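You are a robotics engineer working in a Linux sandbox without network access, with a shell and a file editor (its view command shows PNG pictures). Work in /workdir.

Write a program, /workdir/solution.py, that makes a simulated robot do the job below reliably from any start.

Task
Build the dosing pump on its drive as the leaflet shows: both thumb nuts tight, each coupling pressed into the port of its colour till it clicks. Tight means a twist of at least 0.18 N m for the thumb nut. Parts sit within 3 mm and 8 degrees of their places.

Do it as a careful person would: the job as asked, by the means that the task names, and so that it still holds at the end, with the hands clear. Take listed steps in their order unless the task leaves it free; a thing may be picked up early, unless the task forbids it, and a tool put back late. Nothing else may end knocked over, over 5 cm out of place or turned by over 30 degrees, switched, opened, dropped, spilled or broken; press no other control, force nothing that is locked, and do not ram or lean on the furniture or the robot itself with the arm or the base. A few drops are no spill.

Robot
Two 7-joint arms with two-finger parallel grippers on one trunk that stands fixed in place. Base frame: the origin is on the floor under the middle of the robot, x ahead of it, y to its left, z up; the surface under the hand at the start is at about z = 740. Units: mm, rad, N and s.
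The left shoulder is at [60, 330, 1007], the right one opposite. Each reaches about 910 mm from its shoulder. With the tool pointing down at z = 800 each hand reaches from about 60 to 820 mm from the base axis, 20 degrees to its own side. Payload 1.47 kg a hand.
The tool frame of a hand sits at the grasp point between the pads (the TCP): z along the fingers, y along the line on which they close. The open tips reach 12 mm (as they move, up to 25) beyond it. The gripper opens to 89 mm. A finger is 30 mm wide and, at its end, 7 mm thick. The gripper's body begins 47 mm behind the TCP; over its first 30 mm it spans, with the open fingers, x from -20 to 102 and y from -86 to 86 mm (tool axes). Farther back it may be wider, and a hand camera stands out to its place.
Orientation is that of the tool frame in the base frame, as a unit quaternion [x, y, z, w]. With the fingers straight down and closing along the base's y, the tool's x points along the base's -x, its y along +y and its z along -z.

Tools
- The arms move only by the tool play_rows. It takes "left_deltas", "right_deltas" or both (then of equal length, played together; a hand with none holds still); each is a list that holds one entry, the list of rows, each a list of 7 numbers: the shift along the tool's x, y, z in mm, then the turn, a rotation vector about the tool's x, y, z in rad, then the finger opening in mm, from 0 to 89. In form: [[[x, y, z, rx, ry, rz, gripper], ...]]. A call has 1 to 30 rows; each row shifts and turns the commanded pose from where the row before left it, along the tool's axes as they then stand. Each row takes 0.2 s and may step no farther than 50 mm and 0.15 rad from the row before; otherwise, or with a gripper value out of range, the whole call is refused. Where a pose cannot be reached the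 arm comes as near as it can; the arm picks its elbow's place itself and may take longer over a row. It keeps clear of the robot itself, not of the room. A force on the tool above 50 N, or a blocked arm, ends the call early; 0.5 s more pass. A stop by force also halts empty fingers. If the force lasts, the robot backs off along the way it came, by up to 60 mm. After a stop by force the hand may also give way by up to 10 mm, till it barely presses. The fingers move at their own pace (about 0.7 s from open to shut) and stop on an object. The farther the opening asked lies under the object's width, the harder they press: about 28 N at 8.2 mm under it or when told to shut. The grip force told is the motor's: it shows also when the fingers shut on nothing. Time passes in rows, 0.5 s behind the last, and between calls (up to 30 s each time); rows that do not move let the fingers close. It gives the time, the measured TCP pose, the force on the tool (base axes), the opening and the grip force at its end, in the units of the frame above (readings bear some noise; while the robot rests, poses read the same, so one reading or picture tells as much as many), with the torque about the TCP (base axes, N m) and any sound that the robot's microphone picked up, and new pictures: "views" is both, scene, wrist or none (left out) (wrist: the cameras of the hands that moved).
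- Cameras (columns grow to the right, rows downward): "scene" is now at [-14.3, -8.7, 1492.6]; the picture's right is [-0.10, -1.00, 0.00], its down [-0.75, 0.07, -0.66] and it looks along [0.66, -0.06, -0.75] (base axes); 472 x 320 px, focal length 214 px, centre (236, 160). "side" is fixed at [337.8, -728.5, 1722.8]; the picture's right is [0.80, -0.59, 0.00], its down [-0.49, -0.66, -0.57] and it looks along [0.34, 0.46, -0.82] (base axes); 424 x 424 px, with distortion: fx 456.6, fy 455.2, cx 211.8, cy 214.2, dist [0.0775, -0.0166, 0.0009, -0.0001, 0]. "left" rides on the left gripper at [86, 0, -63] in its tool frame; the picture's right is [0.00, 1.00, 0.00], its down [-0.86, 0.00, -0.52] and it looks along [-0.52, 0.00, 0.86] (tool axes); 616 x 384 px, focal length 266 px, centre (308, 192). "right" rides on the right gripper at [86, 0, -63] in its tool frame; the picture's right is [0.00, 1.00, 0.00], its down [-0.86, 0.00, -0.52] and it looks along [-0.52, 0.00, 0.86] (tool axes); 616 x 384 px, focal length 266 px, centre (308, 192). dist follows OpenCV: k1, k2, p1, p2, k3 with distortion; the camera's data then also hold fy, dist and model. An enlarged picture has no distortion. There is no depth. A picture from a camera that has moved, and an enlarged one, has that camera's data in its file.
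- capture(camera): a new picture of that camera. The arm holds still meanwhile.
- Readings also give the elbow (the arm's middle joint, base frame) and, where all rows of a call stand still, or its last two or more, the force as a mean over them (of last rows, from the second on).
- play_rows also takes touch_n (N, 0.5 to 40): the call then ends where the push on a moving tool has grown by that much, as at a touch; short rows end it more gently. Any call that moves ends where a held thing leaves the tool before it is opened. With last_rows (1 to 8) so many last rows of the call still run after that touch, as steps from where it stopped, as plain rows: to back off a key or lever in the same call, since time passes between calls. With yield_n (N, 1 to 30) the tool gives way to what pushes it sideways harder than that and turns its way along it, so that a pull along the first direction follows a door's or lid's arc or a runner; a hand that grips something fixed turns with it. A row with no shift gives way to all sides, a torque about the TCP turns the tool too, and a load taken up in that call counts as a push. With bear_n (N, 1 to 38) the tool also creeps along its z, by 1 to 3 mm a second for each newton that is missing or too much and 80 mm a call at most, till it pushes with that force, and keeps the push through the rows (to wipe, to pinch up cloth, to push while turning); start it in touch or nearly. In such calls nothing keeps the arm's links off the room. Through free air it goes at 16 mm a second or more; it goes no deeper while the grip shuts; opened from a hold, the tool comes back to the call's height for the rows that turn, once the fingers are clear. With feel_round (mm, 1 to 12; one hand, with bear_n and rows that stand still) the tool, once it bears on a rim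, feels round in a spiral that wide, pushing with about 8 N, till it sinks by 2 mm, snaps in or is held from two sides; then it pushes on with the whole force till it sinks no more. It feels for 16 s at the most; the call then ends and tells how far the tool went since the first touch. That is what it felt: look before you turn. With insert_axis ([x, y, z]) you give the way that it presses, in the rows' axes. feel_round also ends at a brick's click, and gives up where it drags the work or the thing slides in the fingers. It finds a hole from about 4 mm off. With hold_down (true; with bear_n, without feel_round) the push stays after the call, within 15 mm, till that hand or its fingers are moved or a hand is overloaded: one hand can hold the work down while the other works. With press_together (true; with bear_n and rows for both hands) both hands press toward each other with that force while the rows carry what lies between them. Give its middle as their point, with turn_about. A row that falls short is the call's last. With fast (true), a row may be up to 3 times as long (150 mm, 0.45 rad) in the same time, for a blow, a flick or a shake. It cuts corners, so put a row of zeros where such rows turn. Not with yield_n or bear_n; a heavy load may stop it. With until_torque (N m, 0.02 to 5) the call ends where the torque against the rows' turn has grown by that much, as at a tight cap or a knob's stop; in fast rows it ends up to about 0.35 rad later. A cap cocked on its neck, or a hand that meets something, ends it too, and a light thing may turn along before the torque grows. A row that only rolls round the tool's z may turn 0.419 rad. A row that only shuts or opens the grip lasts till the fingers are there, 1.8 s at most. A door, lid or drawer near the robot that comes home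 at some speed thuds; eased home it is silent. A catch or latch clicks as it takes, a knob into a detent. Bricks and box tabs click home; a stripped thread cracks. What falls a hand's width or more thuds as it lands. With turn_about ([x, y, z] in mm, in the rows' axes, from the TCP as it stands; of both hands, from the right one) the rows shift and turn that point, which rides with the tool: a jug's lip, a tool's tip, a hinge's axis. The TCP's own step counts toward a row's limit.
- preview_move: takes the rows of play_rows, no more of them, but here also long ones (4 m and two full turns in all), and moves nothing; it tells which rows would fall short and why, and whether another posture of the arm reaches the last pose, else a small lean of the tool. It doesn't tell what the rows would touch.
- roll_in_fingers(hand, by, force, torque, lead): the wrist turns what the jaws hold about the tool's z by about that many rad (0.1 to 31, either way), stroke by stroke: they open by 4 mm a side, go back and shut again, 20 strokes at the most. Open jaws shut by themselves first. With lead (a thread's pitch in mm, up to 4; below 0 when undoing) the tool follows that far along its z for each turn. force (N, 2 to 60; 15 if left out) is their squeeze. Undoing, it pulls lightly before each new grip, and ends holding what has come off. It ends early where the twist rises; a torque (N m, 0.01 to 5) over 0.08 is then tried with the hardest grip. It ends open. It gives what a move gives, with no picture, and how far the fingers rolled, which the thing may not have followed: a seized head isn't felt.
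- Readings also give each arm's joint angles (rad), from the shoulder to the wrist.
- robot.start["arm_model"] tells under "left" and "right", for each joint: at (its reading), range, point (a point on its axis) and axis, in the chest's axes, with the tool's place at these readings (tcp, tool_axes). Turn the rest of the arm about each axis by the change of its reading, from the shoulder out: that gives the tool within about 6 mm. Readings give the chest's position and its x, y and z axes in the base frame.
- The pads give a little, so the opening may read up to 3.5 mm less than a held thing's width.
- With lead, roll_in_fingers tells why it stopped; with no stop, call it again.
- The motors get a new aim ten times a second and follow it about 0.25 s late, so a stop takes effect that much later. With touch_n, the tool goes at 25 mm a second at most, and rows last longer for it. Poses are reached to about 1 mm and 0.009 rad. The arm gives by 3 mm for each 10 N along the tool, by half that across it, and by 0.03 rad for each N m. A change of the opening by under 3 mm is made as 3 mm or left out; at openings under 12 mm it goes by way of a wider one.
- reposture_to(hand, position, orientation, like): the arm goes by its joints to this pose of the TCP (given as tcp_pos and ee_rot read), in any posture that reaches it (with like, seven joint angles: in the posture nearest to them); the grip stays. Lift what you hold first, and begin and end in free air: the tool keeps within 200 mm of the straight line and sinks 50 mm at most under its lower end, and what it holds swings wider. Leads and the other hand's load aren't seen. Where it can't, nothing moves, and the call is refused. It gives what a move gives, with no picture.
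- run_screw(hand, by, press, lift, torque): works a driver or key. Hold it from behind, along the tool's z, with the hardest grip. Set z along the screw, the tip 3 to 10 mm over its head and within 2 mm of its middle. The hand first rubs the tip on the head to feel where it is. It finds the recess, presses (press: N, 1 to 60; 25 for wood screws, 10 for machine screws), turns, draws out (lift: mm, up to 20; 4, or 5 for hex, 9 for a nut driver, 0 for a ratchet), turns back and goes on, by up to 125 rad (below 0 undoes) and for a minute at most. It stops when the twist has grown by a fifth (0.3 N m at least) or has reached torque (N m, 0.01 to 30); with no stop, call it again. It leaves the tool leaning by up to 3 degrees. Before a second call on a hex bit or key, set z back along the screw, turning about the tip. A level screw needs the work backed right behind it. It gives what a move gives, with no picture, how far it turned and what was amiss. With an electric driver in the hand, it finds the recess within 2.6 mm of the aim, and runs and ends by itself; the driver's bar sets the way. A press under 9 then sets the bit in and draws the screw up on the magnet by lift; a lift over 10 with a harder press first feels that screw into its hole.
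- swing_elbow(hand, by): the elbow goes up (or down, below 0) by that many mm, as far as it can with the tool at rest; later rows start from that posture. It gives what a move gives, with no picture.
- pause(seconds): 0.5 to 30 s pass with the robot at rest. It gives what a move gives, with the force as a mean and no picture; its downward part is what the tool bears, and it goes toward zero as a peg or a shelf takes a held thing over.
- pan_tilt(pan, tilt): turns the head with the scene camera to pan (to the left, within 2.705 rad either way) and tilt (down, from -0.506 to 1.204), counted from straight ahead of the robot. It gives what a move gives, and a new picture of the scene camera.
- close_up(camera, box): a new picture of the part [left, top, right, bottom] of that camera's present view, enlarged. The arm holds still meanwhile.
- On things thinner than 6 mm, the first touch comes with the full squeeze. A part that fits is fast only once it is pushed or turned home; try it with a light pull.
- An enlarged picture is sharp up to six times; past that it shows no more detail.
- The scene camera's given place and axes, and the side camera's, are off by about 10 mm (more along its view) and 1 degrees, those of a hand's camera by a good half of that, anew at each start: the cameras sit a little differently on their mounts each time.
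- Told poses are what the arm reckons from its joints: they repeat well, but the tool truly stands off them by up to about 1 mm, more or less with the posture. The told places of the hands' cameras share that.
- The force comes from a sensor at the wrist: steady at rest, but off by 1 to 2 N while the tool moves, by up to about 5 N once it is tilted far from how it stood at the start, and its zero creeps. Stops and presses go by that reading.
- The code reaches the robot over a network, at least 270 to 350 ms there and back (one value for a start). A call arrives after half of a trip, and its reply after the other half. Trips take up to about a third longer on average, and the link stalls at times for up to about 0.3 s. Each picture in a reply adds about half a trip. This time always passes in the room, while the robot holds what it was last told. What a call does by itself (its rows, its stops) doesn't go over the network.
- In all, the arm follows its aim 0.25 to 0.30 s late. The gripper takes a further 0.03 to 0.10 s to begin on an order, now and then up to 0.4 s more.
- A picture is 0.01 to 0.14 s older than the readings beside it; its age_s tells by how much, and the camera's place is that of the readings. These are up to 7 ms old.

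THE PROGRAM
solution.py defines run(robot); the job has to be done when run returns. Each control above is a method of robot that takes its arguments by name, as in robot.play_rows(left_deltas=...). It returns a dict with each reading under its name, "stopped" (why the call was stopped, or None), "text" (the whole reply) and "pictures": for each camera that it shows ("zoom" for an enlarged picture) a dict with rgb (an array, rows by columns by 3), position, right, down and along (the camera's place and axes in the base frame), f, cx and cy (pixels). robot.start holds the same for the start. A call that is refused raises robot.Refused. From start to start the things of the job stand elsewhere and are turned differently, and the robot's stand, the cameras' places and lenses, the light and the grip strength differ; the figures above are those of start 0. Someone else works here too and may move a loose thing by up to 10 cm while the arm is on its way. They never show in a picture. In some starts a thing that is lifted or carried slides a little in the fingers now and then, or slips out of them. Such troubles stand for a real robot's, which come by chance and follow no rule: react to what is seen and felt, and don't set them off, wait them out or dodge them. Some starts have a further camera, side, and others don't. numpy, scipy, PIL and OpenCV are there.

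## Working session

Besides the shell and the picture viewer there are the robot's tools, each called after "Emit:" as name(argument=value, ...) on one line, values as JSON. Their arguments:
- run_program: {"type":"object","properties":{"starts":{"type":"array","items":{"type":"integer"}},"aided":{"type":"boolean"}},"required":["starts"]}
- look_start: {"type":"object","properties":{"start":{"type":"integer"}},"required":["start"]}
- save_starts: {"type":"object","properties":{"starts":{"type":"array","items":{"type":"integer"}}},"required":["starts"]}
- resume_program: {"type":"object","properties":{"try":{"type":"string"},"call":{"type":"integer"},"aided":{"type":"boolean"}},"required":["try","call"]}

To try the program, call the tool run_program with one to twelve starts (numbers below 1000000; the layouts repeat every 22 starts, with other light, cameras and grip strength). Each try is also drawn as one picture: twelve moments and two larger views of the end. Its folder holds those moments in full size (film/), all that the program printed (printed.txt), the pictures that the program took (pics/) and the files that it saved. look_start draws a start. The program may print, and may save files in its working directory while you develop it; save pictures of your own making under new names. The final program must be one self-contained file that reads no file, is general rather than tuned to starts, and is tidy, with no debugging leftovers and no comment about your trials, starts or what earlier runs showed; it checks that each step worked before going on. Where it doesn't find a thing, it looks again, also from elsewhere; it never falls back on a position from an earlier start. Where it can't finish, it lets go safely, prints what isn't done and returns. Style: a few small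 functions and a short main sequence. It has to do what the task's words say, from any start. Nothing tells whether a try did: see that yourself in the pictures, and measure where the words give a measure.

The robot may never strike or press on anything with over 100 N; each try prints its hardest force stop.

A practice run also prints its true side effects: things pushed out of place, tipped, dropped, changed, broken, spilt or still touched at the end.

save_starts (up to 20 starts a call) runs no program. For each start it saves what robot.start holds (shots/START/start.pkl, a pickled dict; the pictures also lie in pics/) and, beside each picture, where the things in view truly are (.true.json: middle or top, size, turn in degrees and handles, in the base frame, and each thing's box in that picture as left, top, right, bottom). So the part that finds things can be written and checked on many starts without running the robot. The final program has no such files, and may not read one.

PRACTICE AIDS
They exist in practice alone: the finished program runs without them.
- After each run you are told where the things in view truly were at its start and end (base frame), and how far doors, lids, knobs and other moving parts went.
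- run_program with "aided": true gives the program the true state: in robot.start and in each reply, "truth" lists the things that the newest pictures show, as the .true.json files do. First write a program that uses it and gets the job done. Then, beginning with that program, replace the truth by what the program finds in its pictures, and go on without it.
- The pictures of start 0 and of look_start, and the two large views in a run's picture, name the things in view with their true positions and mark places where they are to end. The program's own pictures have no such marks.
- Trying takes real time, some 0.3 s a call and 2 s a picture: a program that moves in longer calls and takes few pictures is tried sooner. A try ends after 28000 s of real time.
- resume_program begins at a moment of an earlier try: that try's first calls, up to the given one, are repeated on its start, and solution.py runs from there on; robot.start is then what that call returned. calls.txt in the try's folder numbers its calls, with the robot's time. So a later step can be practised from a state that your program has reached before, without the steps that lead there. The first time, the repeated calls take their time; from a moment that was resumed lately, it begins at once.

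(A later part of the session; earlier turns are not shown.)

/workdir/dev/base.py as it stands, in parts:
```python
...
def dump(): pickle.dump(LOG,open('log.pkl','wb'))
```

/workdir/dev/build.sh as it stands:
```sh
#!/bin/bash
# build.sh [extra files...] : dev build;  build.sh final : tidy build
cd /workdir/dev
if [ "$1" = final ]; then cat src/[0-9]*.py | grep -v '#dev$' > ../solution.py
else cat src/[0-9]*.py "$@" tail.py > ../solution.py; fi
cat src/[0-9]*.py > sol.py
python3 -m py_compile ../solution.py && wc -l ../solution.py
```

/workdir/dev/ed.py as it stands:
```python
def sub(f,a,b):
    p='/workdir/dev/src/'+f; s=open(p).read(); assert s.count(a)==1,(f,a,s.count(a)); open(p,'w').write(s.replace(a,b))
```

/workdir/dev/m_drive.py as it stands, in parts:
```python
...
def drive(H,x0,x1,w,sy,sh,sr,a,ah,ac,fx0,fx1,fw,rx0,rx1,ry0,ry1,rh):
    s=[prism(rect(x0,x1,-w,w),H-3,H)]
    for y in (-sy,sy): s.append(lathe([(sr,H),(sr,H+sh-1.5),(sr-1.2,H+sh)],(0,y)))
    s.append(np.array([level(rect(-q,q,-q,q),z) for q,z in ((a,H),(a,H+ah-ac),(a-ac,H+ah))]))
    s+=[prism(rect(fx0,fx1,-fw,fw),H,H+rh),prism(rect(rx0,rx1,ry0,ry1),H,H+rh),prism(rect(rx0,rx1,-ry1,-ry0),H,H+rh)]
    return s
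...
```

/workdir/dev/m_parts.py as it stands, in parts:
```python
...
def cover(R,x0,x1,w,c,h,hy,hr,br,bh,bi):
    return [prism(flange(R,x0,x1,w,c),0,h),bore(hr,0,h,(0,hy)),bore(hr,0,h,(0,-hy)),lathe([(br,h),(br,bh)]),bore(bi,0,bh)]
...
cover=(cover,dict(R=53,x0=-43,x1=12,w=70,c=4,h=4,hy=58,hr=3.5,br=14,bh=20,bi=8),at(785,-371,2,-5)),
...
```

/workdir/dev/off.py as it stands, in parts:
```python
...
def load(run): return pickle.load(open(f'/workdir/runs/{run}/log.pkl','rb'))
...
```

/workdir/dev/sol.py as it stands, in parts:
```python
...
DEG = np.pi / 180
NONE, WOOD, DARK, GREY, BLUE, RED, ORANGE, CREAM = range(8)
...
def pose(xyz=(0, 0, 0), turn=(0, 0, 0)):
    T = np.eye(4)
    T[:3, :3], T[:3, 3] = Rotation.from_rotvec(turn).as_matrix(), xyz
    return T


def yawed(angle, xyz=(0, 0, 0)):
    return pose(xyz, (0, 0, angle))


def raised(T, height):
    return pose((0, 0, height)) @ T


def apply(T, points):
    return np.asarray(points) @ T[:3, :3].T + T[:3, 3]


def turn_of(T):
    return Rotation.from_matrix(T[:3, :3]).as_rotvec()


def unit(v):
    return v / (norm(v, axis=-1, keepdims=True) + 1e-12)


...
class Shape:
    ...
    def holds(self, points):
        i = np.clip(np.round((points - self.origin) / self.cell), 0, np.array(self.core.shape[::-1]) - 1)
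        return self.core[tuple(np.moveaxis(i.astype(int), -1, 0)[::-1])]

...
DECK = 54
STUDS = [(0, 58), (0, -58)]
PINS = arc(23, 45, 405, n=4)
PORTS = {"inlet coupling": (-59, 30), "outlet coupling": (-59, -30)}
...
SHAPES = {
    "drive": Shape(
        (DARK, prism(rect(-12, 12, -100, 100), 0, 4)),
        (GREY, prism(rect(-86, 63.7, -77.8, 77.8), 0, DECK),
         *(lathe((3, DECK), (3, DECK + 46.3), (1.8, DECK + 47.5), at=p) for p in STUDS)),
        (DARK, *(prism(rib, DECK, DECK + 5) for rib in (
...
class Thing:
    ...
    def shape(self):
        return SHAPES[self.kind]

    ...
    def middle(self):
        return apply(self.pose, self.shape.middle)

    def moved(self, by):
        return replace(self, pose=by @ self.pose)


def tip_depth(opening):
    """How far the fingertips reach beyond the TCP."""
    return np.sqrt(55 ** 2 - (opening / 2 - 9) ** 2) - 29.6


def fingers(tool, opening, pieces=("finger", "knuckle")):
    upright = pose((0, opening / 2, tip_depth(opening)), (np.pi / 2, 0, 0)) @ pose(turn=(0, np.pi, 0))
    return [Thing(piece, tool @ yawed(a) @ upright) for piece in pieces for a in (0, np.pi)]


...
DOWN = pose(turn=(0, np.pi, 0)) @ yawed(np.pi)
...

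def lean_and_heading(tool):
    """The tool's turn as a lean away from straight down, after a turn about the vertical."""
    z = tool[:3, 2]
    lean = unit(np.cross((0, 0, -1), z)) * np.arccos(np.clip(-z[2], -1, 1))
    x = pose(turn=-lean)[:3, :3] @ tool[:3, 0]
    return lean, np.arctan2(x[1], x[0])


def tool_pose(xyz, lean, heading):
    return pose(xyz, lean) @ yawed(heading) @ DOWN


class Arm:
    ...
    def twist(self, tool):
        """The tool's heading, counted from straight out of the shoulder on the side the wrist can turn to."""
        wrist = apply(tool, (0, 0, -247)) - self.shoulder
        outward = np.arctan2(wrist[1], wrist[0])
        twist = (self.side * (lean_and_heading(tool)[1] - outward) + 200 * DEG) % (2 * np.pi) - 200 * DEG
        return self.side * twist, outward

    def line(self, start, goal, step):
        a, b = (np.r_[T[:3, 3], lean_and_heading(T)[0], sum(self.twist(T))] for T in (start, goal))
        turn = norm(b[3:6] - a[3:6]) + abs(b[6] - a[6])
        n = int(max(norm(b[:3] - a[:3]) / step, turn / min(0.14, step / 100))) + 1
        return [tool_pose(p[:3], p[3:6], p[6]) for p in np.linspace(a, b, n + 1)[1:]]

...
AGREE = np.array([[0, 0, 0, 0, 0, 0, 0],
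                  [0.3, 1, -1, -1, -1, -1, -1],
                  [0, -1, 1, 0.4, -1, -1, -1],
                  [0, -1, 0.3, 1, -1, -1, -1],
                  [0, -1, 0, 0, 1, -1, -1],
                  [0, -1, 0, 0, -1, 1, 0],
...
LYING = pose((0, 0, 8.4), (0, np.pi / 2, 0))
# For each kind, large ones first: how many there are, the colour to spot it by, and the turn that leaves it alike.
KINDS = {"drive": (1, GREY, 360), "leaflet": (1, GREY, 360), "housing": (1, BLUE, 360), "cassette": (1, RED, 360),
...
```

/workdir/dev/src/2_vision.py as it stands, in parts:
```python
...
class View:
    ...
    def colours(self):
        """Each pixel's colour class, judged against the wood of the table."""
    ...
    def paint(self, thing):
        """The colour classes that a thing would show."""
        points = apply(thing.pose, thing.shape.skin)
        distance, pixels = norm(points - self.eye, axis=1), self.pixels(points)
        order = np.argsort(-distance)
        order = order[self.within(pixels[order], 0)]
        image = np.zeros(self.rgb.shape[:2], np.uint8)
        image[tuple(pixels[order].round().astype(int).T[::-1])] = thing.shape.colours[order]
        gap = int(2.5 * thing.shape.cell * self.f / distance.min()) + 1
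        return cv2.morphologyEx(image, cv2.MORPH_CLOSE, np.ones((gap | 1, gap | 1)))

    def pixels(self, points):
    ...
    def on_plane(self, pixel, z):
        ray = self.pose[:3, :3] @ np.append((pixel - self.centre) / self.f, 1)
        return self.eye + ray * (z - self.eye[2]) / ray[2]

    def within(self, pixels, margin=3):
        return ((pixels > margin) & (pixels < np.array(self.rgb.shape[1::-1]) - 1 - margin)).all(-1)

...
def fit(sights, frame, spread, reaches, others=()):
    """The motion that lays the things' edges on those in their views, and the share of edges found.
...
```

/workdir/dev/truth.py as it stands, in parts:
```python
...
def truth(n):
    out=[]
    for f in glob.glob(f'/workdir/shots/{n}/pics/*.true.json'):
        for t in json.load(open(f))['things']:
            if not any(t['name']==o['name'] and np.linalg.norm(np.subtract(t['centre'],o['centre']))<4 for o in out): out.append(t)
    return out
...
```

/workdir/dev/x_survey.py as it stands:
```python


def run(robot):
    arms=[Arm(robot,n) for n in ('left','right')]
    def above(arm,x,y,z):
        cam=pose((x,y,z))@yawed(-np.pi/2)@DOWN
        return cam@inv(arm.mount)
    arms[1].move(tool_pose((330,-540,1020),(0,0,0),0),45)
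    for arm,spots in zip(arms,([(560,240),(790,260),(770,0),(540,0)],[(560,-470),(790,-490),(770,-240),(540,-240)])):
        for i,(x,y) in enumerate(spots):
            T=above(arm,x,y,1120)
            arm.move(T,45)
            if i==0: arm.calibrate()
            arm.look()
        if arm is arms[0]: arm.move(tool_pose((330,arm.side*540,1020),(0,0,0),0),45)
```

View /tmp/a.png

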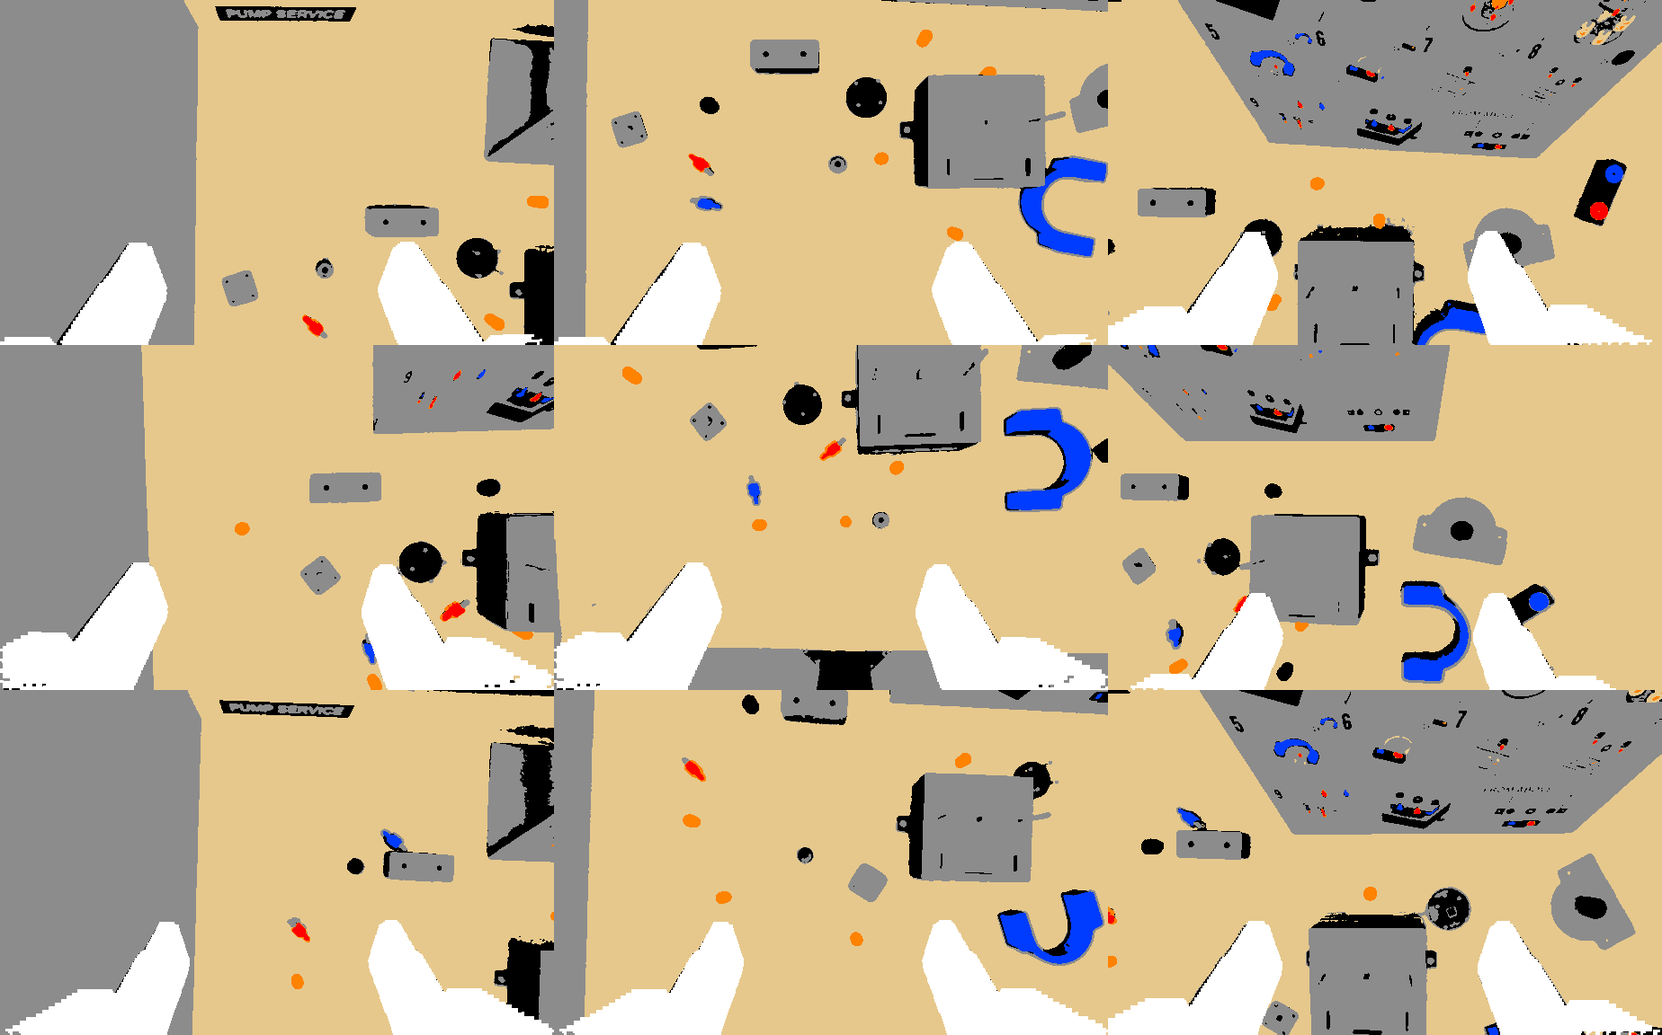

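```bash
cd /workdir; python3 - <<'EOF'
import sys; sys.path.insert(0,'dev')
from ed import sub
sub('2_vision.py','''        points = apply(thing.pose, thing.shape.skin)
        distance, pixels = norm(points - self.eye, axis=1), self.pixels(points)
        order = np.argsort(-distance)
        order = order[self.within(pixels[order], 0)]
        image = np.zeros(self.rgb.shape[:2], np.uint8)
        image[tuple(pixels[order].round().astype(int).T[::-1])] = thing.shape.colours[order]
        gap = int(2.5 * thing.shape.cell * self.f / distance.min()) + 1
        return cv2.morphologyEx(image, cv2.MORPH_CLOSE, np.ones((gap | 1, gap | 1)))
''','''        pixels = self.pixels(apply(thing.pose, thing.shape.skin))
        shown = self.within(pixels, 0)
        image = np.zeros(self.rgb.shape[:2], np.uint8)
        image[tuple(pixels[shown].round().astype(int).T[::-1])] = thing.shape.colours[shown]
        gap = int(4 * thing.shape.cell * self.f / norm(thing.middle - self.eye)) | 1
        return cv2.morphologyEx(image, cv2.MORPH_CLOSE, np.ones((gap, gap))), shown.mean()
''')
sub('2_vision.py','"""The colour classes that a thing would show."""','"""The colour classes that a thing would show, and the share of it that is in the picture."""')
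s=open('dev/src/4_find.py').read()
s=s[:s.index('# For each kind, large')]+'''# For each kind, large ones first: how many there are, the colours to spot it by, the turn that leaves it alike.
KINDS = {"drive": (1, [GREY], 360), "leaflet": (1, [GREY], 360), "housing": (1, [BLUE], 360),
         "cassette": (1, [RED], 360), "cover": (1, [DARK], 360), "holder": (1, [GREY], 180),
         "rotor": (1, [DARK, GREY], 90), "plate": (1, [GREY], 90), "inlet coupling": (1, [BLUE], 360),
         "outlet coupling": (1, [RED], 360), "nut": (2, [DARK, GREY], 0), "roller": (4, [ORANGE], 0)}


def resting(kind):
    """The ways a thing of this kind lies on a flat top."""
    return [LYING] if kind in PORTS else [np.eye(4)]


def unexplained(view, known):
    """The view's colour classes without what the fingers and the known things cover."""
    covered = np.any([view.paint(thing)[0] for thing in [*view.fingers, *known]], axis=0)
    return np.where(cv2.dilate(np.uint8(covered), np.ones((3, 3))), NONE, view.colours)


def match(view, colours, thing, search):
    """How well a thing agrees with the colours when shifted by up to so many pixels, and the shifted thing."""
    image, shown = view.paint(thing)
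    inner, outer = (cv2.dilate(image, np.ones((n, n))) > 0 for n in (5, 11))
    image[outer & ~inner] = WOOD
    y, x = (v[::len(v) // 400 + 1] for v in np.nonzero(image))
    if len(x) < 20:
        return 0, thing
    expected = image[y, x]
    weight = np.bincount(expected)[expected] ** -0.5
    shifts = np.array(list(product(range(-search, search + 1, search // 8 + 1), repeat=2)))
    seen = np.pad(colours, search)[y + search + shifts[:, 1:], x + search + shifts[:, :1]]
    scores = AGREE[expected, seen] @ weight / weight.sum()
    shift = shifts[scores > scores.max() - 0.01].mean(0)
    place = view.on_plane(view.pixels(thing.middle) + shift, thing.middle[2])
    return scores.max() * shown, thing.moved(pose(place - thing.middle))


def best(results):
    return max(results, key=lambda result: result[0])


def spot(kind, view, colours, level):
    """Everything in a view that might be a thing of this kind lying at that level, with its score."""
    _, classes, alike = KINDS[kind]
    _, _, stats, centres = cv2.connectedComponentsWithStats(np.uint8(np.isin(colours, classes)))
    for rest in resting(kind):
        patch = apply(rest, SHAPES[kind].skin[np.isin(SHAPES[kind].colours, classes)])
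        footprint = np.unique(patch[:, :2].round(), axis=0)
        anchor = np.r_[footprint.mean(0), np.percentile(patch[:, 2], 70)]
        size = len(footprint) ** 0.5 * view.f / (view.eye[2] - level - anchor[2])
        for area, centre in zip(stats[1:, cv2.CC_STAT_AREA], centres[1:]):
            if 0.35 < area / size ** 2 < 3.5:
                place = view.on_plane(centre, level + anchor[2])
                tries = [Thing(kind, yawed(a * DEG, place) @ pose(-anchor) @ rest) for a in range(0, alike or 1, 10)]
                yield best(match(view, colours, thing, int(area ** 0.5 / 4) + 2) for thing in tries)


def settle(thing, views, others, reaches=(5, 4, 3, 2, 1.5, 1), height=0.3):
    """A thing that lies on a level top, fitted to its edges in the views, and the share of edges found."""
    spread = (5, 5, height, 1e-3, 1e-3, 0.2)
    motion, found = fit([(view, thing) for view in views], pose(thing.middle), spread, reaches, others)
    return thing.moved(motion), found


def find(kind, views, known, level):
    """The things of this kind that the views show beside the known ones, the clearest first."""
    maps = [unexplained(view, known) for view in views]
    spotted = [result for pair in zip(views, maps) for result in spot(kind, *pair, level) if result[0] > 0.3]
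    tried, rated = [], []
    for _, thing in sorted(spotted, key=lambda result: -result[0]):
        if all(norm(thing.middle - other.middle) > 12 for other in tried):
            tried.append(thing)
            thing, found = settle(thing, views, known)
            scores = [match(*pair, thing, 1)[0] for pair in zip(views, maps)]
            rated.append((max(scores) + min(0, *scores), found, thing))
    return sorted(rated, key=lambda result: -result[0])


def find_leaflet(views, drive):
    """The leaflet stands somewhere behind the drive, and mostly outside the views."""
    leaflet, maps = Thing("leaflet", drive.pose @ pose((235, 0, 0))), [unexplained(v, [drive]) for v in views]
    for search in (64, 24, 7):
        leaflet = best(match(*pair, leaflet, search) for pair in zip(views, maps))[1]
    return settle(leaflet, views, [], (20, 15, 10, 8, 6, 4, 3))[0]
'''
open('dev/src/4_find.py','w').write(s)
EOF
dev/build.sh x_survey.py; cat > dev/t_find.py <<'EOF'
import sys; sys.path.insert(0,'dev')
from off import *
from sol import *
import time
S=pickle.load(open('dev/surveys.pkl','rb'))
NAME={'pump rotor':'rotor','pump roller':'roller','rotor plate':'plate','pump housing':'housing','tube cassette':'cassette','pump cover':'cover','thumb nut':'nut','coupling holder':'holder'}
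W={}
for run in list(S)[int(sys.argv[1])::2]:
    t=time.time(); views=S[run]; known=[]; T=truth(int(run.split('start')[1])); line=''
    for kind,(n,_,_) in KINDS.items():
        if kind=='leaflet':
            known.append(find_leaflet(views,known[0])); p=known[-1].pose; line+=f' leaf {p[:2,3].round()} {turn_of(p)[2]/DEG:.0f}'; continue
        r=find(kind,views,known,740)
        if kind=='drive':
            d,f=settle(r[0][2],views,[],(3,2,1.5,1,1),5); line+=f' {d.pose[:3,3].round(1)} {turn_of(d.pose)[2]/DEG:.1f}'
        line+=f' {kind[:4]}'
        for j,(s,f,th) in enumerate(r[:n+1]):
            e=min([norm(th.middle[:2]-x['centre'][:2]) for x in T if NAME.get(x['name'],x['name'])==kind]+[99])
            line+=f' {s:.2f}/{f:.2f}'+(f'/{e:.0f}' if 1.5<e<99 and j<n else '') if j<n else f' ({s:.2f}/{f:.2f})'
        known+=[x[2] for x in r[:n]]
    print(run,'%.0fs'%(time.time()-t),line,flush=True)
    W[run]=[(k.kind,k.pose) for k in known]
pickle.dump(W,open(f'dev/worlds{sys.argv[1]}.pkl','wb'))
EOF
export OMP_NUM_THREADS=1 OPENBLAS_NUM_THREADS=1; python3 dev/t_find.py 0 & python3 dev/t_find.py 1; wait
```

```text
624 ../solution.py
012_start10 20s  [ 609.3 -109.4  738.2] 0.4 driv 0.98/0.35 (0.64/0.07) leaf [798. -70.] 1 hous 0.82/0.40 cass 0.83/0.61 cove 0.94/0.38 (0.46/0.10) hold 0.96/0.53 (0.48/0.30) roto 0.95/0.31/2 (0.40/0.14) plat 1.00/0.54/2 (0.72/0.23) inle 0.88/0.42 outl 0.88/0.44 nut 0.93/0.44/2 0.84/0.42 roll 1.00/0.51/2 0.97/0.47 0.96/0.45 0.79/0.43/2
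012_start12 21s  [ 606.8 -209.4  739.5] 0.1 driv 0.87/0.42 (0.64/0.09) leaf [ 792. -213.] -0 hous 0.82/0.54/3 cass 0.84/0.52/4 (0.28/0.05) cove 0.92/0.47/4 (0.55/0.13) hold 0.99/0.47/4 (0.72/0.12) roto 0.87/0.28/4 (0.39/0.12) plat 1.00/0.47/3 (0.54/0.10) inle 0.87/0.46/4 outl 0.87/0.36/4 nut 0.89/0.44/3 0.81/0.38/4 (0.38/0.08) roll 0.98/0.49/4 0.97/0.41/3 0.96/0.50/4 0.96/0.46/3 (0.44/0.12)
012_start14 20s  [ 608.9 -110.2  739.5] 0.2 driv 0.95/0.42 (0.59/0.06) leaf [807. -72.] 3 hous 0.83/0.40 cass 0.82/0.55 cove 0.93/0.40 (0.45/0.08) hold 0.86/0.39/3 (0.71/0.12) roto 0.96/0.37 (0.41/0.11) plat 1.00/0.48/2 (0.58/0.13) inle 0.84/0.43 outl 0.90/0.39 nut 0.89/0.42 0.87/0.42/2 (0.32/0.10) roll 1.00/0.41/2 1.00/0.46/2 1.00/0.49 0.99/0.45/2
012_start15 20s  [ 660.3 -111.1  739.9] 0.1 driv 0.97/0.39 (0.66/0.10) leaf [ 860. -120.] -1 hous 0.89/0.53 cass 0.81/0.70/2 cove 0.91/0.46 (0.45/0.18) hold 0.97/0.55 (0.67/0.12) roto 0.94/0.42 (0.42/0.13) plat 1.00/0.51 (0.64/0.19) inle 0.89/0.48 outl 0.86/0.48 nut 0.85/0.47 0.80/0.50/2 roll 1.00/0.61/2 1.00/0.57/2 1.00/0.48/2 0.99/0.55
012_start21 17s  [ 608.  -209.2  739.6] 0.3 driv 0.95/0.41 (0.50/0.13) leaf [ 804. -272.] -0 hous 0.88/0.59/2 cass 0.73/0.62 cove 0.94/0.54 (0.61/0.12) hold 0.94/0.46/3 (0.58/0.27) roto 0.94/0.49/2 (0.46/0.17) plat 1.00/0.51/2 (0.70/0.16) inle 0.79/0.48/2 outl 0.85/0.46/3 nut 0.87/0.49/3 0.83/0.39/3 (0.42/0.05) roll 1.00/0.49/3 1.00/0.52/2 0.96/0.59/3 0.96/0.46/2
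012_start3 20s  [660.8 -10.  739.2] -0.0 driv 0.92/0.41 (0.66/0.11) leaf [861.  -8.] -4 hous 0.90/0.68 cass 0.85/0.68 (0.29/0.07) cove 0.95/0.47 (0.54/0.05) hold 0.99/0.70 (0.63/0.13) roto 0.93/0.55 (0.36/0.16) plat 0.98/0.39 (0.72/0.11) inle 0.70/0.45 outl 0.86/0.50 nut 0.90/0.48 0.86/0.56 (0.37/0.14) roll 1.00/0.61 1.00/0.61 1.00/0.59 0.96/0.58
012_start4 20s  [658.6  -9.8 738.9] -0.0 driv 0.91/0.45 (0.72/0.12) leaf [850.  33.] 1 hous 0.80/0.47/3 cass 0.80/0.47/2 cove 0.97/0.42/2 (0.52/0.11) hold 0.99/0.71 (0.62/0.23) roto 0.92/0.35/2 (0.43/0.12) plat 1.00/0.56/2 (0.56/0.17) inle 0.83/0.41/2 outl 0.81/0.60 nut 0.87/0.64/2 0.86/0.64 (0.40/0.28) roll 1.00/0.46/2 1.00/0.64 0.99/0.65/2 0.93/0.36/3
012_start5 21s  [ 610.9 -111.1  739.4] -0.2 driv 0.92/0.32 (0.65/0.11) leaf [ 801. -157.] -3 hous 0.87/0.50 cass 0.81/0.64/2 (0.23/0.06) cove 0.91/0.27 (0.53/0.06) hold 0.97/0.46/2 (0.70/0.12) roto 0.92/0.43 (0.38/0.13) plat 0.91/0.37/2 (0.73/0.14) inle 0.88/0.34 outl 0.89/0.36/2 nut 0.84/0.55 0.78/0.30 (0.38/0.03) roll 1.00/0.60/2 1.00/0.44/2 0.99/0.48/2 0.99/0.45/2
012_start6 18s  [608.5  -7.2 739.5] -0.2 driv 0.92/0.30 (0.56/0.12) leaf [788. -16.] 1 hous 0.87/0.41/3 cass 0.71/0.19/6 cove 0.94/0.34/4 (0.64/0.08) hold 0.98/0.53 (0.52/0.18) roto 0.83/0.26/3 (0.42/0.05) plat 0.88/0.50/2 (0.71/0.21) inle 0.86/0.50/2 outl 0.82/0.43/3 nut 0.92/0.55/3 0.76/0.41/2 (0.40/0.17) roll 0.99/0.42/2 0.98/0.38/3 0.95/0.49/3 0.92/0.28/3
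012_start7 19s  [ 609.3 -110.2  739.3] -0.4 driv 0.95/0.41 (0.65/0.12) leaf [796. -86.] -0 hous 0.81/0.42 cass 0.82/0.51 (0.39/0.07) cove 0.95/0.31 (0.45/0.10) hold 0.96/0.66 (0.45/0.15) roto 0.94/0.41/2 (0.41/0.12) plat 1.00/0.39 (0.73/0.12) inle 0.88/0.46 outl 0.90/0.51 nut 0.97/0.63 0.83/0.33 (0.40/0.08) roll 1.00/0.66 1.00/0.50 0.97/0.67 0.96/0.43
012_start8 19s  [ 610.8 -208.8  740.4] 0.2 driv 0.90/0.44 (0.61/0.11) leaf [ 806. -248.] -2 hous 0.84/0.47 cass 0.83/0.64/3 (0.30/0.08) cove 0.97/0.50/2 (0.56/0.24) hold 0.97/0.50 (0.44/0.16) roto 0.95/0.46 (0.41/0.14) plat 1.00/0.56 (0.70/0.17) inle 0.88/0.53 outl 0.93/0.43 nut 0.88/0.52 0.84/0.38 (0.39/0.16) roll 1.00/0.47 0.98/0.42/2 0.97/0.51 0.69/0.41
012_start9 23s  [ 711.6 -110.3  739.6] 0.2 driv 0.90/0.40 (0.64/0.11) leaf [902. -58.] -0 hous 0.89/0.46/2 (0.57/0.18) cass 0.81/0.56/2 (0.29/0.07) cove 0.95/0.42/2 (0.47/0.07) hold 0.99/0.45 (0.72/0.10) roto 0.96/0.40 (0.40/0.15) plat 1.00/0.51 (0.47/0.11) inle 0.90/0.45 outl 0.86/0.44 nut 0.89/0.48 0.86/0.42 (0.34/0.09) roll 1.00/0.64 0.99/0.38 0.97/0.37 0.96/0.51
```

```bash
cd /workdir; python3 - <<'EOF'
import sys; sys.path.insert(0,'dev')
from ed import sub
sub('4_find.py','''        size = len(footprint) ** 0.5 * view.f / (view.eye[2] - level - anchor[2])
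        for area, centre in zip(stats[1:, cv2.CC_STAT_AREA], centres[1:]):
            if 0.35 < area / size ** 2 < 3.5:
                place = view.on_plane(centre, level + anchor[2])
''','''        for area, centre in zip(stats[1:, cv2.CC_STAT_AREA], centres[1:]):
            place = view.on_plane(centre, level + anchor[2])
            scale = view.f / max(1, (place - view.eye) @ view.pose[:3, 2])
            if 0.3 < area / scale ** 2 / len(footprint) < 3.5:
''')
sub('4_find.py','''            thing, found = settle(thing, views, known)
            scores = [match(*pair, thing, 1)[0] for pair in zip(views, maps)]
            rated.append((max(scores) + min(0, *scores), found, thing))
    return sorted(rated, key=lambda result: -result[0])
''','''            turns = range(0, 90, 15) if kind == "rotor" else [0]
            found, thing = best(settle(Thing(kind, thing.pose @ yawed(a * DEG)), views, known) for a in turns)
            scores = [match(*pair, thing, 1)[0] for pair in zip(views, maps)]
            rated.append((found + max(scores) + min(0, *scores), thing))
    print('  find', kind, [(round(float(s), 2), t.middle.round().tolist()) for s, t in sorted(rated, key=lambda r: -r[0])][:5])  #dev
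    return [thing for score, thing in sorted(rated, key=lambda result: -result[0]) if score > 0.88]
''')
sub('4_find.py','''    """A thing that lies on a level top, fitted to its edges in the views, and the share of edges found."""''','''    """The share of a thing's edges found in the views, and the thing fitted to them on its level top."""''')
sub('4_find.py','return thing.moved(motion), found','return found, thing.moved(motion)')
sub('4_find.py','(20, 15, 10, 8, 6, 4, 3))[0]','(20, 15, 10, 8, 6, 4, 3))[1]')
EOF
cat > dev/src/5_plan.py <<'EOF'


# ---------------------------------------------------------------- choosing a grip

# Where each kind is gripped: x, y, the way the jaws close (None for any), the width there, the fingertips' height.
GRIPS = {"rotor": [(0, 0, a, 51, 7) for a in (45, 135)],
         "roller": [(0, 0, None, 18, 3.5)],
         "plate": [(0, 0, None, 16, 8)],
         "housing": [(-20, y, 90, 27.5, 10) for y in (-56.2, 56.2)]
         + [(46.7 * np.cos(a * DEG), 46.7 * np.sin(a * DEG), a, 13.6, 10) for a in (-50, -25, 0, 25, 50)],
         "cassette": [(-59, 0, 0, 28, 8.5)],
         "cover": [(0, 0, None, 30, 7.5)],
         "nut": [(0, 0, None, 25.8, 5.5)]}
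LYING_GRIPS = {kind: [(13, 16.8)] for kind in PORTS}
PICK_GAP, RELEASE_GAP = 9, 5
MARGINS = (1, 3, 6, 12)
GRID = np.array([(0, -1000), (1300, 800)])


def block(x0, x1, y, z0, z1, step):
    """Points on the faces of a box."""
    axes = [np.linspace(a, b, int((b - a) / step) + 2) for a, b in ((x0, x1), (-y, y), (z0, z1))]
    points = np.array(list(product(*axes)))
    return points[((points == points.min(0)) | (points == points.max(0))).any(1)]


def hand_points(opening):
    """Points on the fingers, the gripper, its camera and the wrist, in the tool's frame."""
    pieces = [apply(f.pose, f.shape.points[::5] if f.kind == "finger" else f.shape.skin[::70])
              for f in fingers(np.eye(4), opening)]
    return np.vstack([*pieces, block(-20, 20, opening / 2 + 42, -80, -47, 10), block(60, 104, 18, -85, -47, 10),
                      block(-60, 50, 55, -200, -85, 30), block(-125, 50, 55, -290, -215, 45)])


def relief(things, level, margins):
    """For each margin, a map of the greatest height within that distance."""
    top = np.full(GRID[1] - GRID[0], level, np.float32)
    for thing in things:
        points = apply(thing.pose, thing.shape.skin)
        np.maximum.at(top, cells(points), points[:, 2])
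    top = cv2.morphologyEx(top, cv2.MORPH_CLOSE, np.ones((5, 5)))
    discs = [cv2.getStructuringElement(cv2.MORPH_ELLIPSE, (2 * m + 1,) * 2) for m in margins]
    return [cv2.dilate(top, disc) for disc in discs]


def cells(points):
    index = np.clip(points[..., :2] - GRID[0] + 0.5, 0, GRID[1] - GRID[0] - 1).astype(int)
    return index[..., 0], index[..., 1]


def overlaps(tools, points, maps):
    """For each map and tool pose, how far the points that ride with the tool dip under the map."""
    points = points @ tools[:, :3, :3].transpose(0, 2, 1) + tools[:, None, :3, 3]
    index = cells(points)
    return np.array([(top[index] - points[..., 2]).max(1) for top in maps])


def pose_costs(arm, tools, opening, maps, rise=45):
    """How awkward each tool pose is: for the arm's stretch, the wrist's twist and the room round the hand."""
    z = tools[:, :3, 2]
    stretch = []
    for height in (0, rise):
        wrist = tools[:, :3, 3] + (0, 0, height) - 247 * z - arm.shoulder
        along = (wrist * z).sum(1)
        stretch.append(np.hypot(norm(wrist - along[:, None] * z, axis=1) - 76, along))
    stretch, twist = np.max(stretch, axis=0), arm.side * arm.twist(tools)[0] / DEG
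    cost = np.maximum(stretch - 600, 0) ** 2 / 800 + np.maximum(270 - stretch, 0) / 20 + ((twist + 10) / 100) ** 4
    cost[(stretch > 647) | (abs(twist + 10) > 135)] = np.inf
    points = hand_points(opening)
    for i in np.array_split(np.flatnonzero(np.isfinite(cost)), len(cost) // 1000 + 1):
        cost[i] += np.where(overlaps(tools[i], points, maps).T > -0.5, (np.inf, 3, 1, 0.3), 0).sum(1)
    return cost


def grips(thing, leans):
    """Ways to grip a thing where it lies: per width, the tool poses and how poorly each holds."""
    bottom, axis = apply(thing.pose, thing.shape.skin)[:, 2].min(), thing.pose[:3, 2]
    if abs(axis[2]) < 0.5:
        across = np.arctan2(axis[1], axis[0]) + np.pi / 2
        sites = [(apply(thing.pose, (0, 0, z)), [across, across + np.pi], w, 2) for z, w in LYING_GRIPS[thing.kind]]
    else:
        yaw = np.arctan2(thing.pose[1, 0], thing.pose[0, 0])
        sites = [(apply(thing.pose, (x, y, 0)), yaw + DEG * (np.arange(0, 360, 15) if a is None else np.r_[a, a + 180]),
                  width, low) for x, y, a, width, low in GRIPS[thing.kind]]
    for point, ways, width, low in sites:
        tools, costs = [], []
        for way, lean, offset in product(ways, leans, (0, -4, 4, -8, 8) if any(leans) else (0,)):
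            pad = pose((-offset, 0, 10 - tip_depth(width)))
            depth = (12.2 + offset * np.sign(lean)) * abs(np.sin(lean * DEG)) + 6.4 * np.cos(lean * DEG) + 3.6
            place = yawed(way - np.pi / 2, (*point[:2], bottom + low + depth))
            tools.append(place @ pose(turn=(0, -lean * DEG, 0)) @ DOWN @ pad)
            costs.append((lean / 18) ** 2 + (offset / 6) ** 2)
        yield width, np.array(tools), np.array(costs)


@dataclass
class Plan:
    cost: float
    arm: Arm
    width: float
    grip: np.ndarray
    goal: np.ndarray


def plans(arms, thing, goals, goal_costs, maps, leans):
    """Plans to carry a thing to one of the goal poses, the best first. A grip is the tool in the thing's frame."""
    found = []
    for arm, (width, tools, costs) in product(arms, grips(thing, leans)):
        costs = costs + pose_costs(arm, tools, width + PICK_GAP, maps)
        held, costs = inv(thing.pose) @ tools[np.isfinite(costs)], costs[np.isfinite(costs)]
        if len(held):
            ends = (np.array(goals)[:, None] @ held).reshape(-1, 4, 4)
            total = pose_costs(arm, ends, width + RELEASE_GAP, maps).reshape(len(goals), -1)
            total += costs + np.reshape(goal_costs, (-1, 1))
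            for i, j in zip(*np.unravel_index(np.argsort(total, axis=None)[:8], total.shape)):
                found.append(Plan(total[i, j], arm, width, held[j], goals[i]))
    return sorted((plan for plan in found if np.isfinite(plan.cost)), key=lambda plan: plan.cost)
EOF
python3 - <<'EOF'
import sys; sys.path.insert(0,'/workdir/dev')
from ed import sub
sub('3_arm.py','''def lean_and_heading(tool):
    """The tool's turn as a lean away from straight down, after a turn about the vertical."""
    z = tool[:3, 2]
    lean = unit(np.cross((0, 0, -1), z)) * np.arccos(np.clip(-z[2], -1, 1))
    x = pose(turn=-lean)[:3, :3] @ tool[:3, 0]
    return lean, np.arctan2(x[1], x[0])
''','''def lean_of(tool):
    """The turn that takes a tool from straight down to the way it points."""
    return unit(np.cross((0, 0, -1), tool[:3, 2])) * np.arccos(np.clip(-tool[2, 2], -1, 1))
''')
sub('3_arm.py','''        wrist = apply(tool, (0, 0, -247)) - self.shoulder
        outward = np.arctan2(wrist[1], wrist[0])
        twist = (self.side * (lean_and_heading(tool)[1] - outward) + 200 * DEG) % (2 * np.pi) - 200 * DEG
''','''        wrist = tool[..., :3, 3] - 247 * tool[..., :3, 2] - self.shoulder
        outward = np.arctan2(wrist[..., 1], wrist[..., 0])
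        heading = np.arctan2(tool[..., 1, 0] + tool[..., 0, 1], tool[..., 0, 0] - tool[..., 1, 1])
        twist = (self.side * (heading - outward) + 200 * DEG) % (2 * np.pi) - 200 * DEG
''')
sub('3_arm.py','lean_and_heading(T)[0]','lean_of(T)')
EOF
dev/build.sh x_survey.py; cat > dev/t_plan.py <<'EOF'
import sys; sys.path.insert(0,'dev')
from off import *
from sol import *
import time
T=tool_pose((1,2,3),(.3,.5,0),1.1)
class R: start=pickle.load(open('shots/0/start.pkl','rb'))
arms=[Arm(R,n) for n in ('left','right')]
print(sum(arms[0].twist(T)),lean_of(T),len(hand_points(30)))
W={**pickle.load(open('dev/worlds0.pkl','rb')),**pickle.load(open('dev/worlds1.pkl','rb'))}
LEANS=(0,-10,10,-15,15,-25,20,25,30,40)
for run in list(W)[int(sys.argv[1])::2]:
    things=[Thing(k,p) for k,p in W[run]]; deck=things[0].pose@pose((0,0,DECK)); line=''; t0=time.time()
    steps=[('rotor',(0,0,0))]+[('roller',(*p,3.3)) for p in PINS]+[('plate',(0,0,20)),('housing',(0,0,0)),('cassette',(0,0,0)),('cover',(0,0,26.8))]+[('nut',(*p,46)) for p in STUDS]+[(k,(*p,32)) for k,p in PORTS.items()]
    for kind,at in steps:
        th=next(t for t in things if t.kind==kind and not t.fixed)
        alike={'rotor':90,'plate':90,'housing':360,'cassette':360,'cover':360}.get(kind,15)
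        goals=[deck@yawed(a*DEG,at) for a in range(0,360,alike)]
        maps=relief([t for t in things if t is not th],740,MARGINS)
        P=plans(arms,th,goals,0,maps,(0,) if kind=='nut' else LEANS)
        def d(P):
            if not P: return '--'
            p=P[0]; return f"{p.arm.name[0]}{p.cost:.1f}/{norm(lean_of(th.pose@p.grip))/DEG:.0f}"
        line+=f' {kind[:4]} '+d(P)
        if not P or P[0].cost>8:
            rel=[yawed(a*DEG,(450,deck[1,3],740))@resting(kind)[0] for a in range(0,360,30)]
            m2=relief([things[0]]+[t for t in things if t.fixed],740,MARGINS)
            P=plans(arms,th,rel,[1-np.cos(a*DEG) for a in range(0,360,30)],maps,LEANS); line+='>'+d(P)
            if P: th.pose=P[0].goal; line+='>'+d(plans(arms,th,goals,0,m2,(0,) if kind=='nut' else LEANS))
        th.pose=goals[0]; th.fixed=True
        if kind=='nut': th.pose=raised(th.pose,-14.5)
    print(run,'%.0fs'%(time.time()-t0),line,flush=True)
EOF
export OMP_NUM_THREADS=1 OPENBLAS_NUM_THREADS=1; python3 dev/t_plan.py 0 & python3 dev/t_plan.py 1; wait
```

```text
741 ../solution.py
1.1000000000000003 [0.3 0.5 0. ] 1132
012_start14 6s  roto l1.5/20 roll r1.1/10 roll l2.1/10 roll r2.6/0 roll r2.4/0 plat l0.3/10 hous r3.2/10 cass r1.4/0 cove r0.5/0 nut r0.0/0 nut r0.0/0 inle -->-- outl l0.7/10
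1.1000000000000003 [0.3 0.5 0. ] 1132
012_start10 8s  roto l0.3/10 roll r1.1/10 roll l1.9/0 roll r1.8/0 roll r5.1/10 plat l0.3/10 hous r2.2/10 cass r3.6/10 cove r0.3/0 nut l0.2/0 nut -->l0.0/0>r0.0/0 inle -->r0.7/10>l3.4/10 outl l1.0/10
012_start4 5s  roto r0.2/0 roll l2.7/15 roll l2.7/15 roll l2.8/0 roll l2.1/10 plat r3.1/30 hous r2.2/10 cass r1.4/0 cove r0.6/10 nut l0.1/0 nut -->l0.0/0>r0.0/0 inle -->-- outl l0.5/10
012_start21 6s  roto r0.0/0 roll r2.2/20 roll r1.8/0 roll r1.8/0 roll r2.3/0 plat r0.0/0 hous r12.7/25>r0.8/0>r2.5/10 cass r1.8/0 cove r1.0/0 nut -->l0.9/15>r0.0/0 nut r0.0/0 inle -->-- outl l1.6/10
012_start8 6s  roto r0.0/0 roll r1.1/10 roll r2.2/10 roll r1.8/0 roll r2.6/0 plat l1.6/20 hous r2.3/10 cass r2.0/10 cove r0.3/0 nut -->l0.0/0>r0.0/0 nut r0.0/0 inle r0.8/10 outl l0.9/10
012_start15 3s  roto r0.0/0 roll l7.2/30 roll l2.1/10 roll r4.0/10 roll l3.3/20 plat r0.3/10 hous l4.2/25 cass r3.0/10 cove r0.3/0 nut r0.0/0 nut r1.5/0 inle r2.0/20 outl l1.5/10
012_start6 6s  roto l0.0/0 roll l1.7/10 roll l2.1/10 roll l2.1/0 roll l1.8/0 plat l0.3/0 hous r2.1/10 cass r1.5/0 cove r0.8/0 nut -->l1.3/20>l0.0/0 nut l0.6/0 inle l1.4/10 outl l0.9/10
012_start5 6s  roto r0.0/0 roll l3.2/15 roll l2.0/0 roll l3.4/10 roll l2.8/15 plat r0.2/0 hous r4.4/10 cass r3.3/0 cove r0.3/0 nut l0.2/0 nut r0.0/0 inle l5.5/25 outl -->l1.6/20>r3.6/10
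012_start12 7s  roto r0.0/0 roll r1.1/10 roll r1.8/0 roll r1.8/0 roll r2.6/0 plat r0.0/0 hous r4.9/10 cass r1.6/0 cove r0.3/0 nut -->r0.7/15>r0.0/0 nut -->l0.0/0>r0.0/0 inle l1.2/10 outl l1.4/10
012_start9 6s  roto r1.3/15 roll l8.3/30>l0.3/10>r1.1/10 roll r2.5/10 roll r1.8/0 roll r3.0/10 plat l2.1/25 hous r3.5/10 cass r1.5/0 cove r0.6/10 nut -->r4.7/20>-- nut r0.3/0 inle l1.1/10 outl r0.8/10
012_start3 6s  roto r0.2/0 roll l2.2/15 roll l1.7/0 roll l2.9/10 roll l2.5/10 plat l0.3/10 hous r4.3/10 cass r4.5/30 cove r1.7/0 nut l0.0/0 nut -->l0.0/0>r0.0/0 inle -->-- outl -->l1.4/20>r0.8/10
012_start7 5s  roto r0.3/10 roll l3.1/10 roll r2.9/15 roll l3.4/10 roll r2.4/0 plat r0.0/0 hous l2.6/15 cass r1.7/0 cove r0.6/10 nut l2.0/0 nut r0.0/0 inle l0.6/10 outl -->--
```

```bash
cd /workdir; python3 - <<'EOF'
import sys; sys.path.insert(0,'/workdir/dev')
from ed import sub
p='dev/src/5_plan.py'; s=open(p).read()
a=s.index('# Where each kind is gripped'); b=s.index('PICK_GAP')
s=s[:a]+'''# Where each kind is gripped: x, y, the way the jaws close (None for any), the width, from and to what height.
GRIPS = {"rotor": [(0, 0, a, 51, 7, 25) for a in (45, 135)],
         "roller": [(0, 0, None, 18, 3.5, 15.5)],
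         "plate": [(0, 0, None, 16, 8, 18)],
         "housing": [(-20, y, 90, 27.5, 10, 27) for y in (-56.2, 56.2)]
         + [(46.7 * np.cos(a * DEG), 46.7 * np.sin(a * DEG), a, 13.6, 10, 27) for a in (-50, -25, 0, 25, 50)],
         "cassette": [(-59, 0, 0, 28, 8.5, 23.5)],
         "cover": [(0, 0, None, 30, 7.5, 19.5)],
         "nut": [(0, 0, None, 25.8, 5.5, 16)],
         **{kind: [(0, 0, None, 16.8, 3, 17.5)] for kind in PORTS}}
'''+s[b:]
a=s.index('def grips('); b=s.index('@dataclass')
s=s[:a]+'''def sites(thing):
    """Where a thing can be pinched as it lies: the line that the pads touch, ways to close, width, tip height."""
    bottom, axis = apply(thing.pose, thing.shape.skin)[:, 2].min(), thing.pose[:3, 2]
    both = np.array([0, np.pi])
    for x, y, way, width, low, high in GRIPS[thing.kind]:
        line = apply(thing.pose, [(x, y, z) for z in np.arange(low, high)])
        if abs(axis[2]) > 0.5:
            ways = np.arange(0, 360, 15) * DEG if way is None else way * DEG + both
            yield line, np.arctan2(thing.pose[1, 0], thing.pose[0, 0]) + ways, width, bottom + low
        elif way is None:
            along = np.arctan2(axis[1], axis[0]) + both
            yield line, along + np.pi / 2, width, bottom + 2
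            yield thing.middle + np.outer(range(-3, 4), (0, 0, 1)), along, np.ptp(thing.shape.box[:, 2]), bottom + 2


def grips(thing, leans):
    """Ways to grip a thing where it lies: per width, the tool poses and how poorly each holds."""
    for line, ways, width, tip_height in sites(thing):
        tools, costs = [], []
        for way, lean, offset in product(ways, leans, (0, -4, 4, -8, 8) if any(leans) else (0,)):
            depth = (12.2 + offset * np.sign(lean)) * abs(np.sin(lean * DEG)) + 6.4 * np.cos(lean * DEG) + 3.6
            tips = yawed(way - np.pi / 2, (*line.mean(0)[:2], tip_height + depth))
            tips = tips @ pose(turn=(0, -lean * DEG, 0)) @ DOWN @ pose((-offset, 0, 10))
            x, _, z = apply(inv(tips), line).T
            touching = np.sum((abs(x) < 14) & (z < -2))
            tools.append(tips @ pose((0, 0, -tip_depth(width))))
            costs.append((lean / 20) ** 2 + (offset / 7) ** 2 + 6 / touching if touching > 3 else np.inf)
        yield width, np.array(tools), np.array(costs)


'''+s[b:]
s=s.replace('maps, rise=45):','maps, rise):').replace('width + PICK_GAP, maps)','width + PICK_GAP, maps, 45)').replace('width + RELEASE_GAP, maps)','width + RELEASE_GAP, maps, 20)')
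open(p,'w').write(s)
EOF
dev/build.sh x_survey.py; sed -i '/^print(sum/d' dev/t_plan.py; export OMP_NUM_THREADS=1 OPENBLAS_NUM_THREADS=1; (python3 dev/t_plan.py 0 & python3 dev/t_plan.py 1; wait) | sed 's/roto.*cove//'
```

```text
750 ../solution.py
012_start14 6s   r1.1/0 nut r0.7/0 nut r0.7/0 inle -->l2.9/10>l0.9/10 outl l1.0/10
012_start10 8s   r0.9/0 nut l0.7/0 nut -->l0.7/0>r0.8/0 inle -->r0.7/10>l4.1/10 outl l1.7/10
012_start4 5s   r1.3/10 nut l0.7/0 nut -->l0.7/0>r0.8/0 inle -->l2.9/10>l0.8/10 outl l0.9/10
012_start21 6s   r1.6/0 nut -->l1.8/15>r0.8/0 nut r0.7/0 inle -->-- outl l1.9/10
012_start8 6s   r0.9/0 nut -->l0.7/0>r0.8/0 nut r0.7/0 inle l1.2/10 outl l1.3/10
012_start6 6s   r1.4/0 nut -->l2.3/20>l0.8/0 nut l1.0/0 inle l1.8/10 outl l1.7/10
012_start15 3s   r0.9/0 nut r0.7/0 nut r2.2/0 inle l2.6/15 outl l2.1/10
012_start5 6s   r0.9/0 nut l0.8/0 nut r0.7/0 inle l6.1/30 outl -->l2.1/20>r3.8/10
012_start12 7s   r0.9/0 nut -->r1.5/10>r0.8/0 nut -->l0.7/0>r0.8/0 inle l1.5/10 outl l1.7/10
012_start9 4s   r1.3/10 nut -->r5.8/20>r3.3/0 nut r0.8/0 inle l1.9/10 outl r1.2/10
012_start3 6s   r2.1/0 nut l0.7/0 nut -->l0.7/0>r0.8/0 inle -->-- outl -->l1.6/15>r1.1/10
012_start7 5s   r1.3/10 nut l2.5/0 nut r0.7/0 inle l0.9/10 outl -->l2.3/15>l2.7/10
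```

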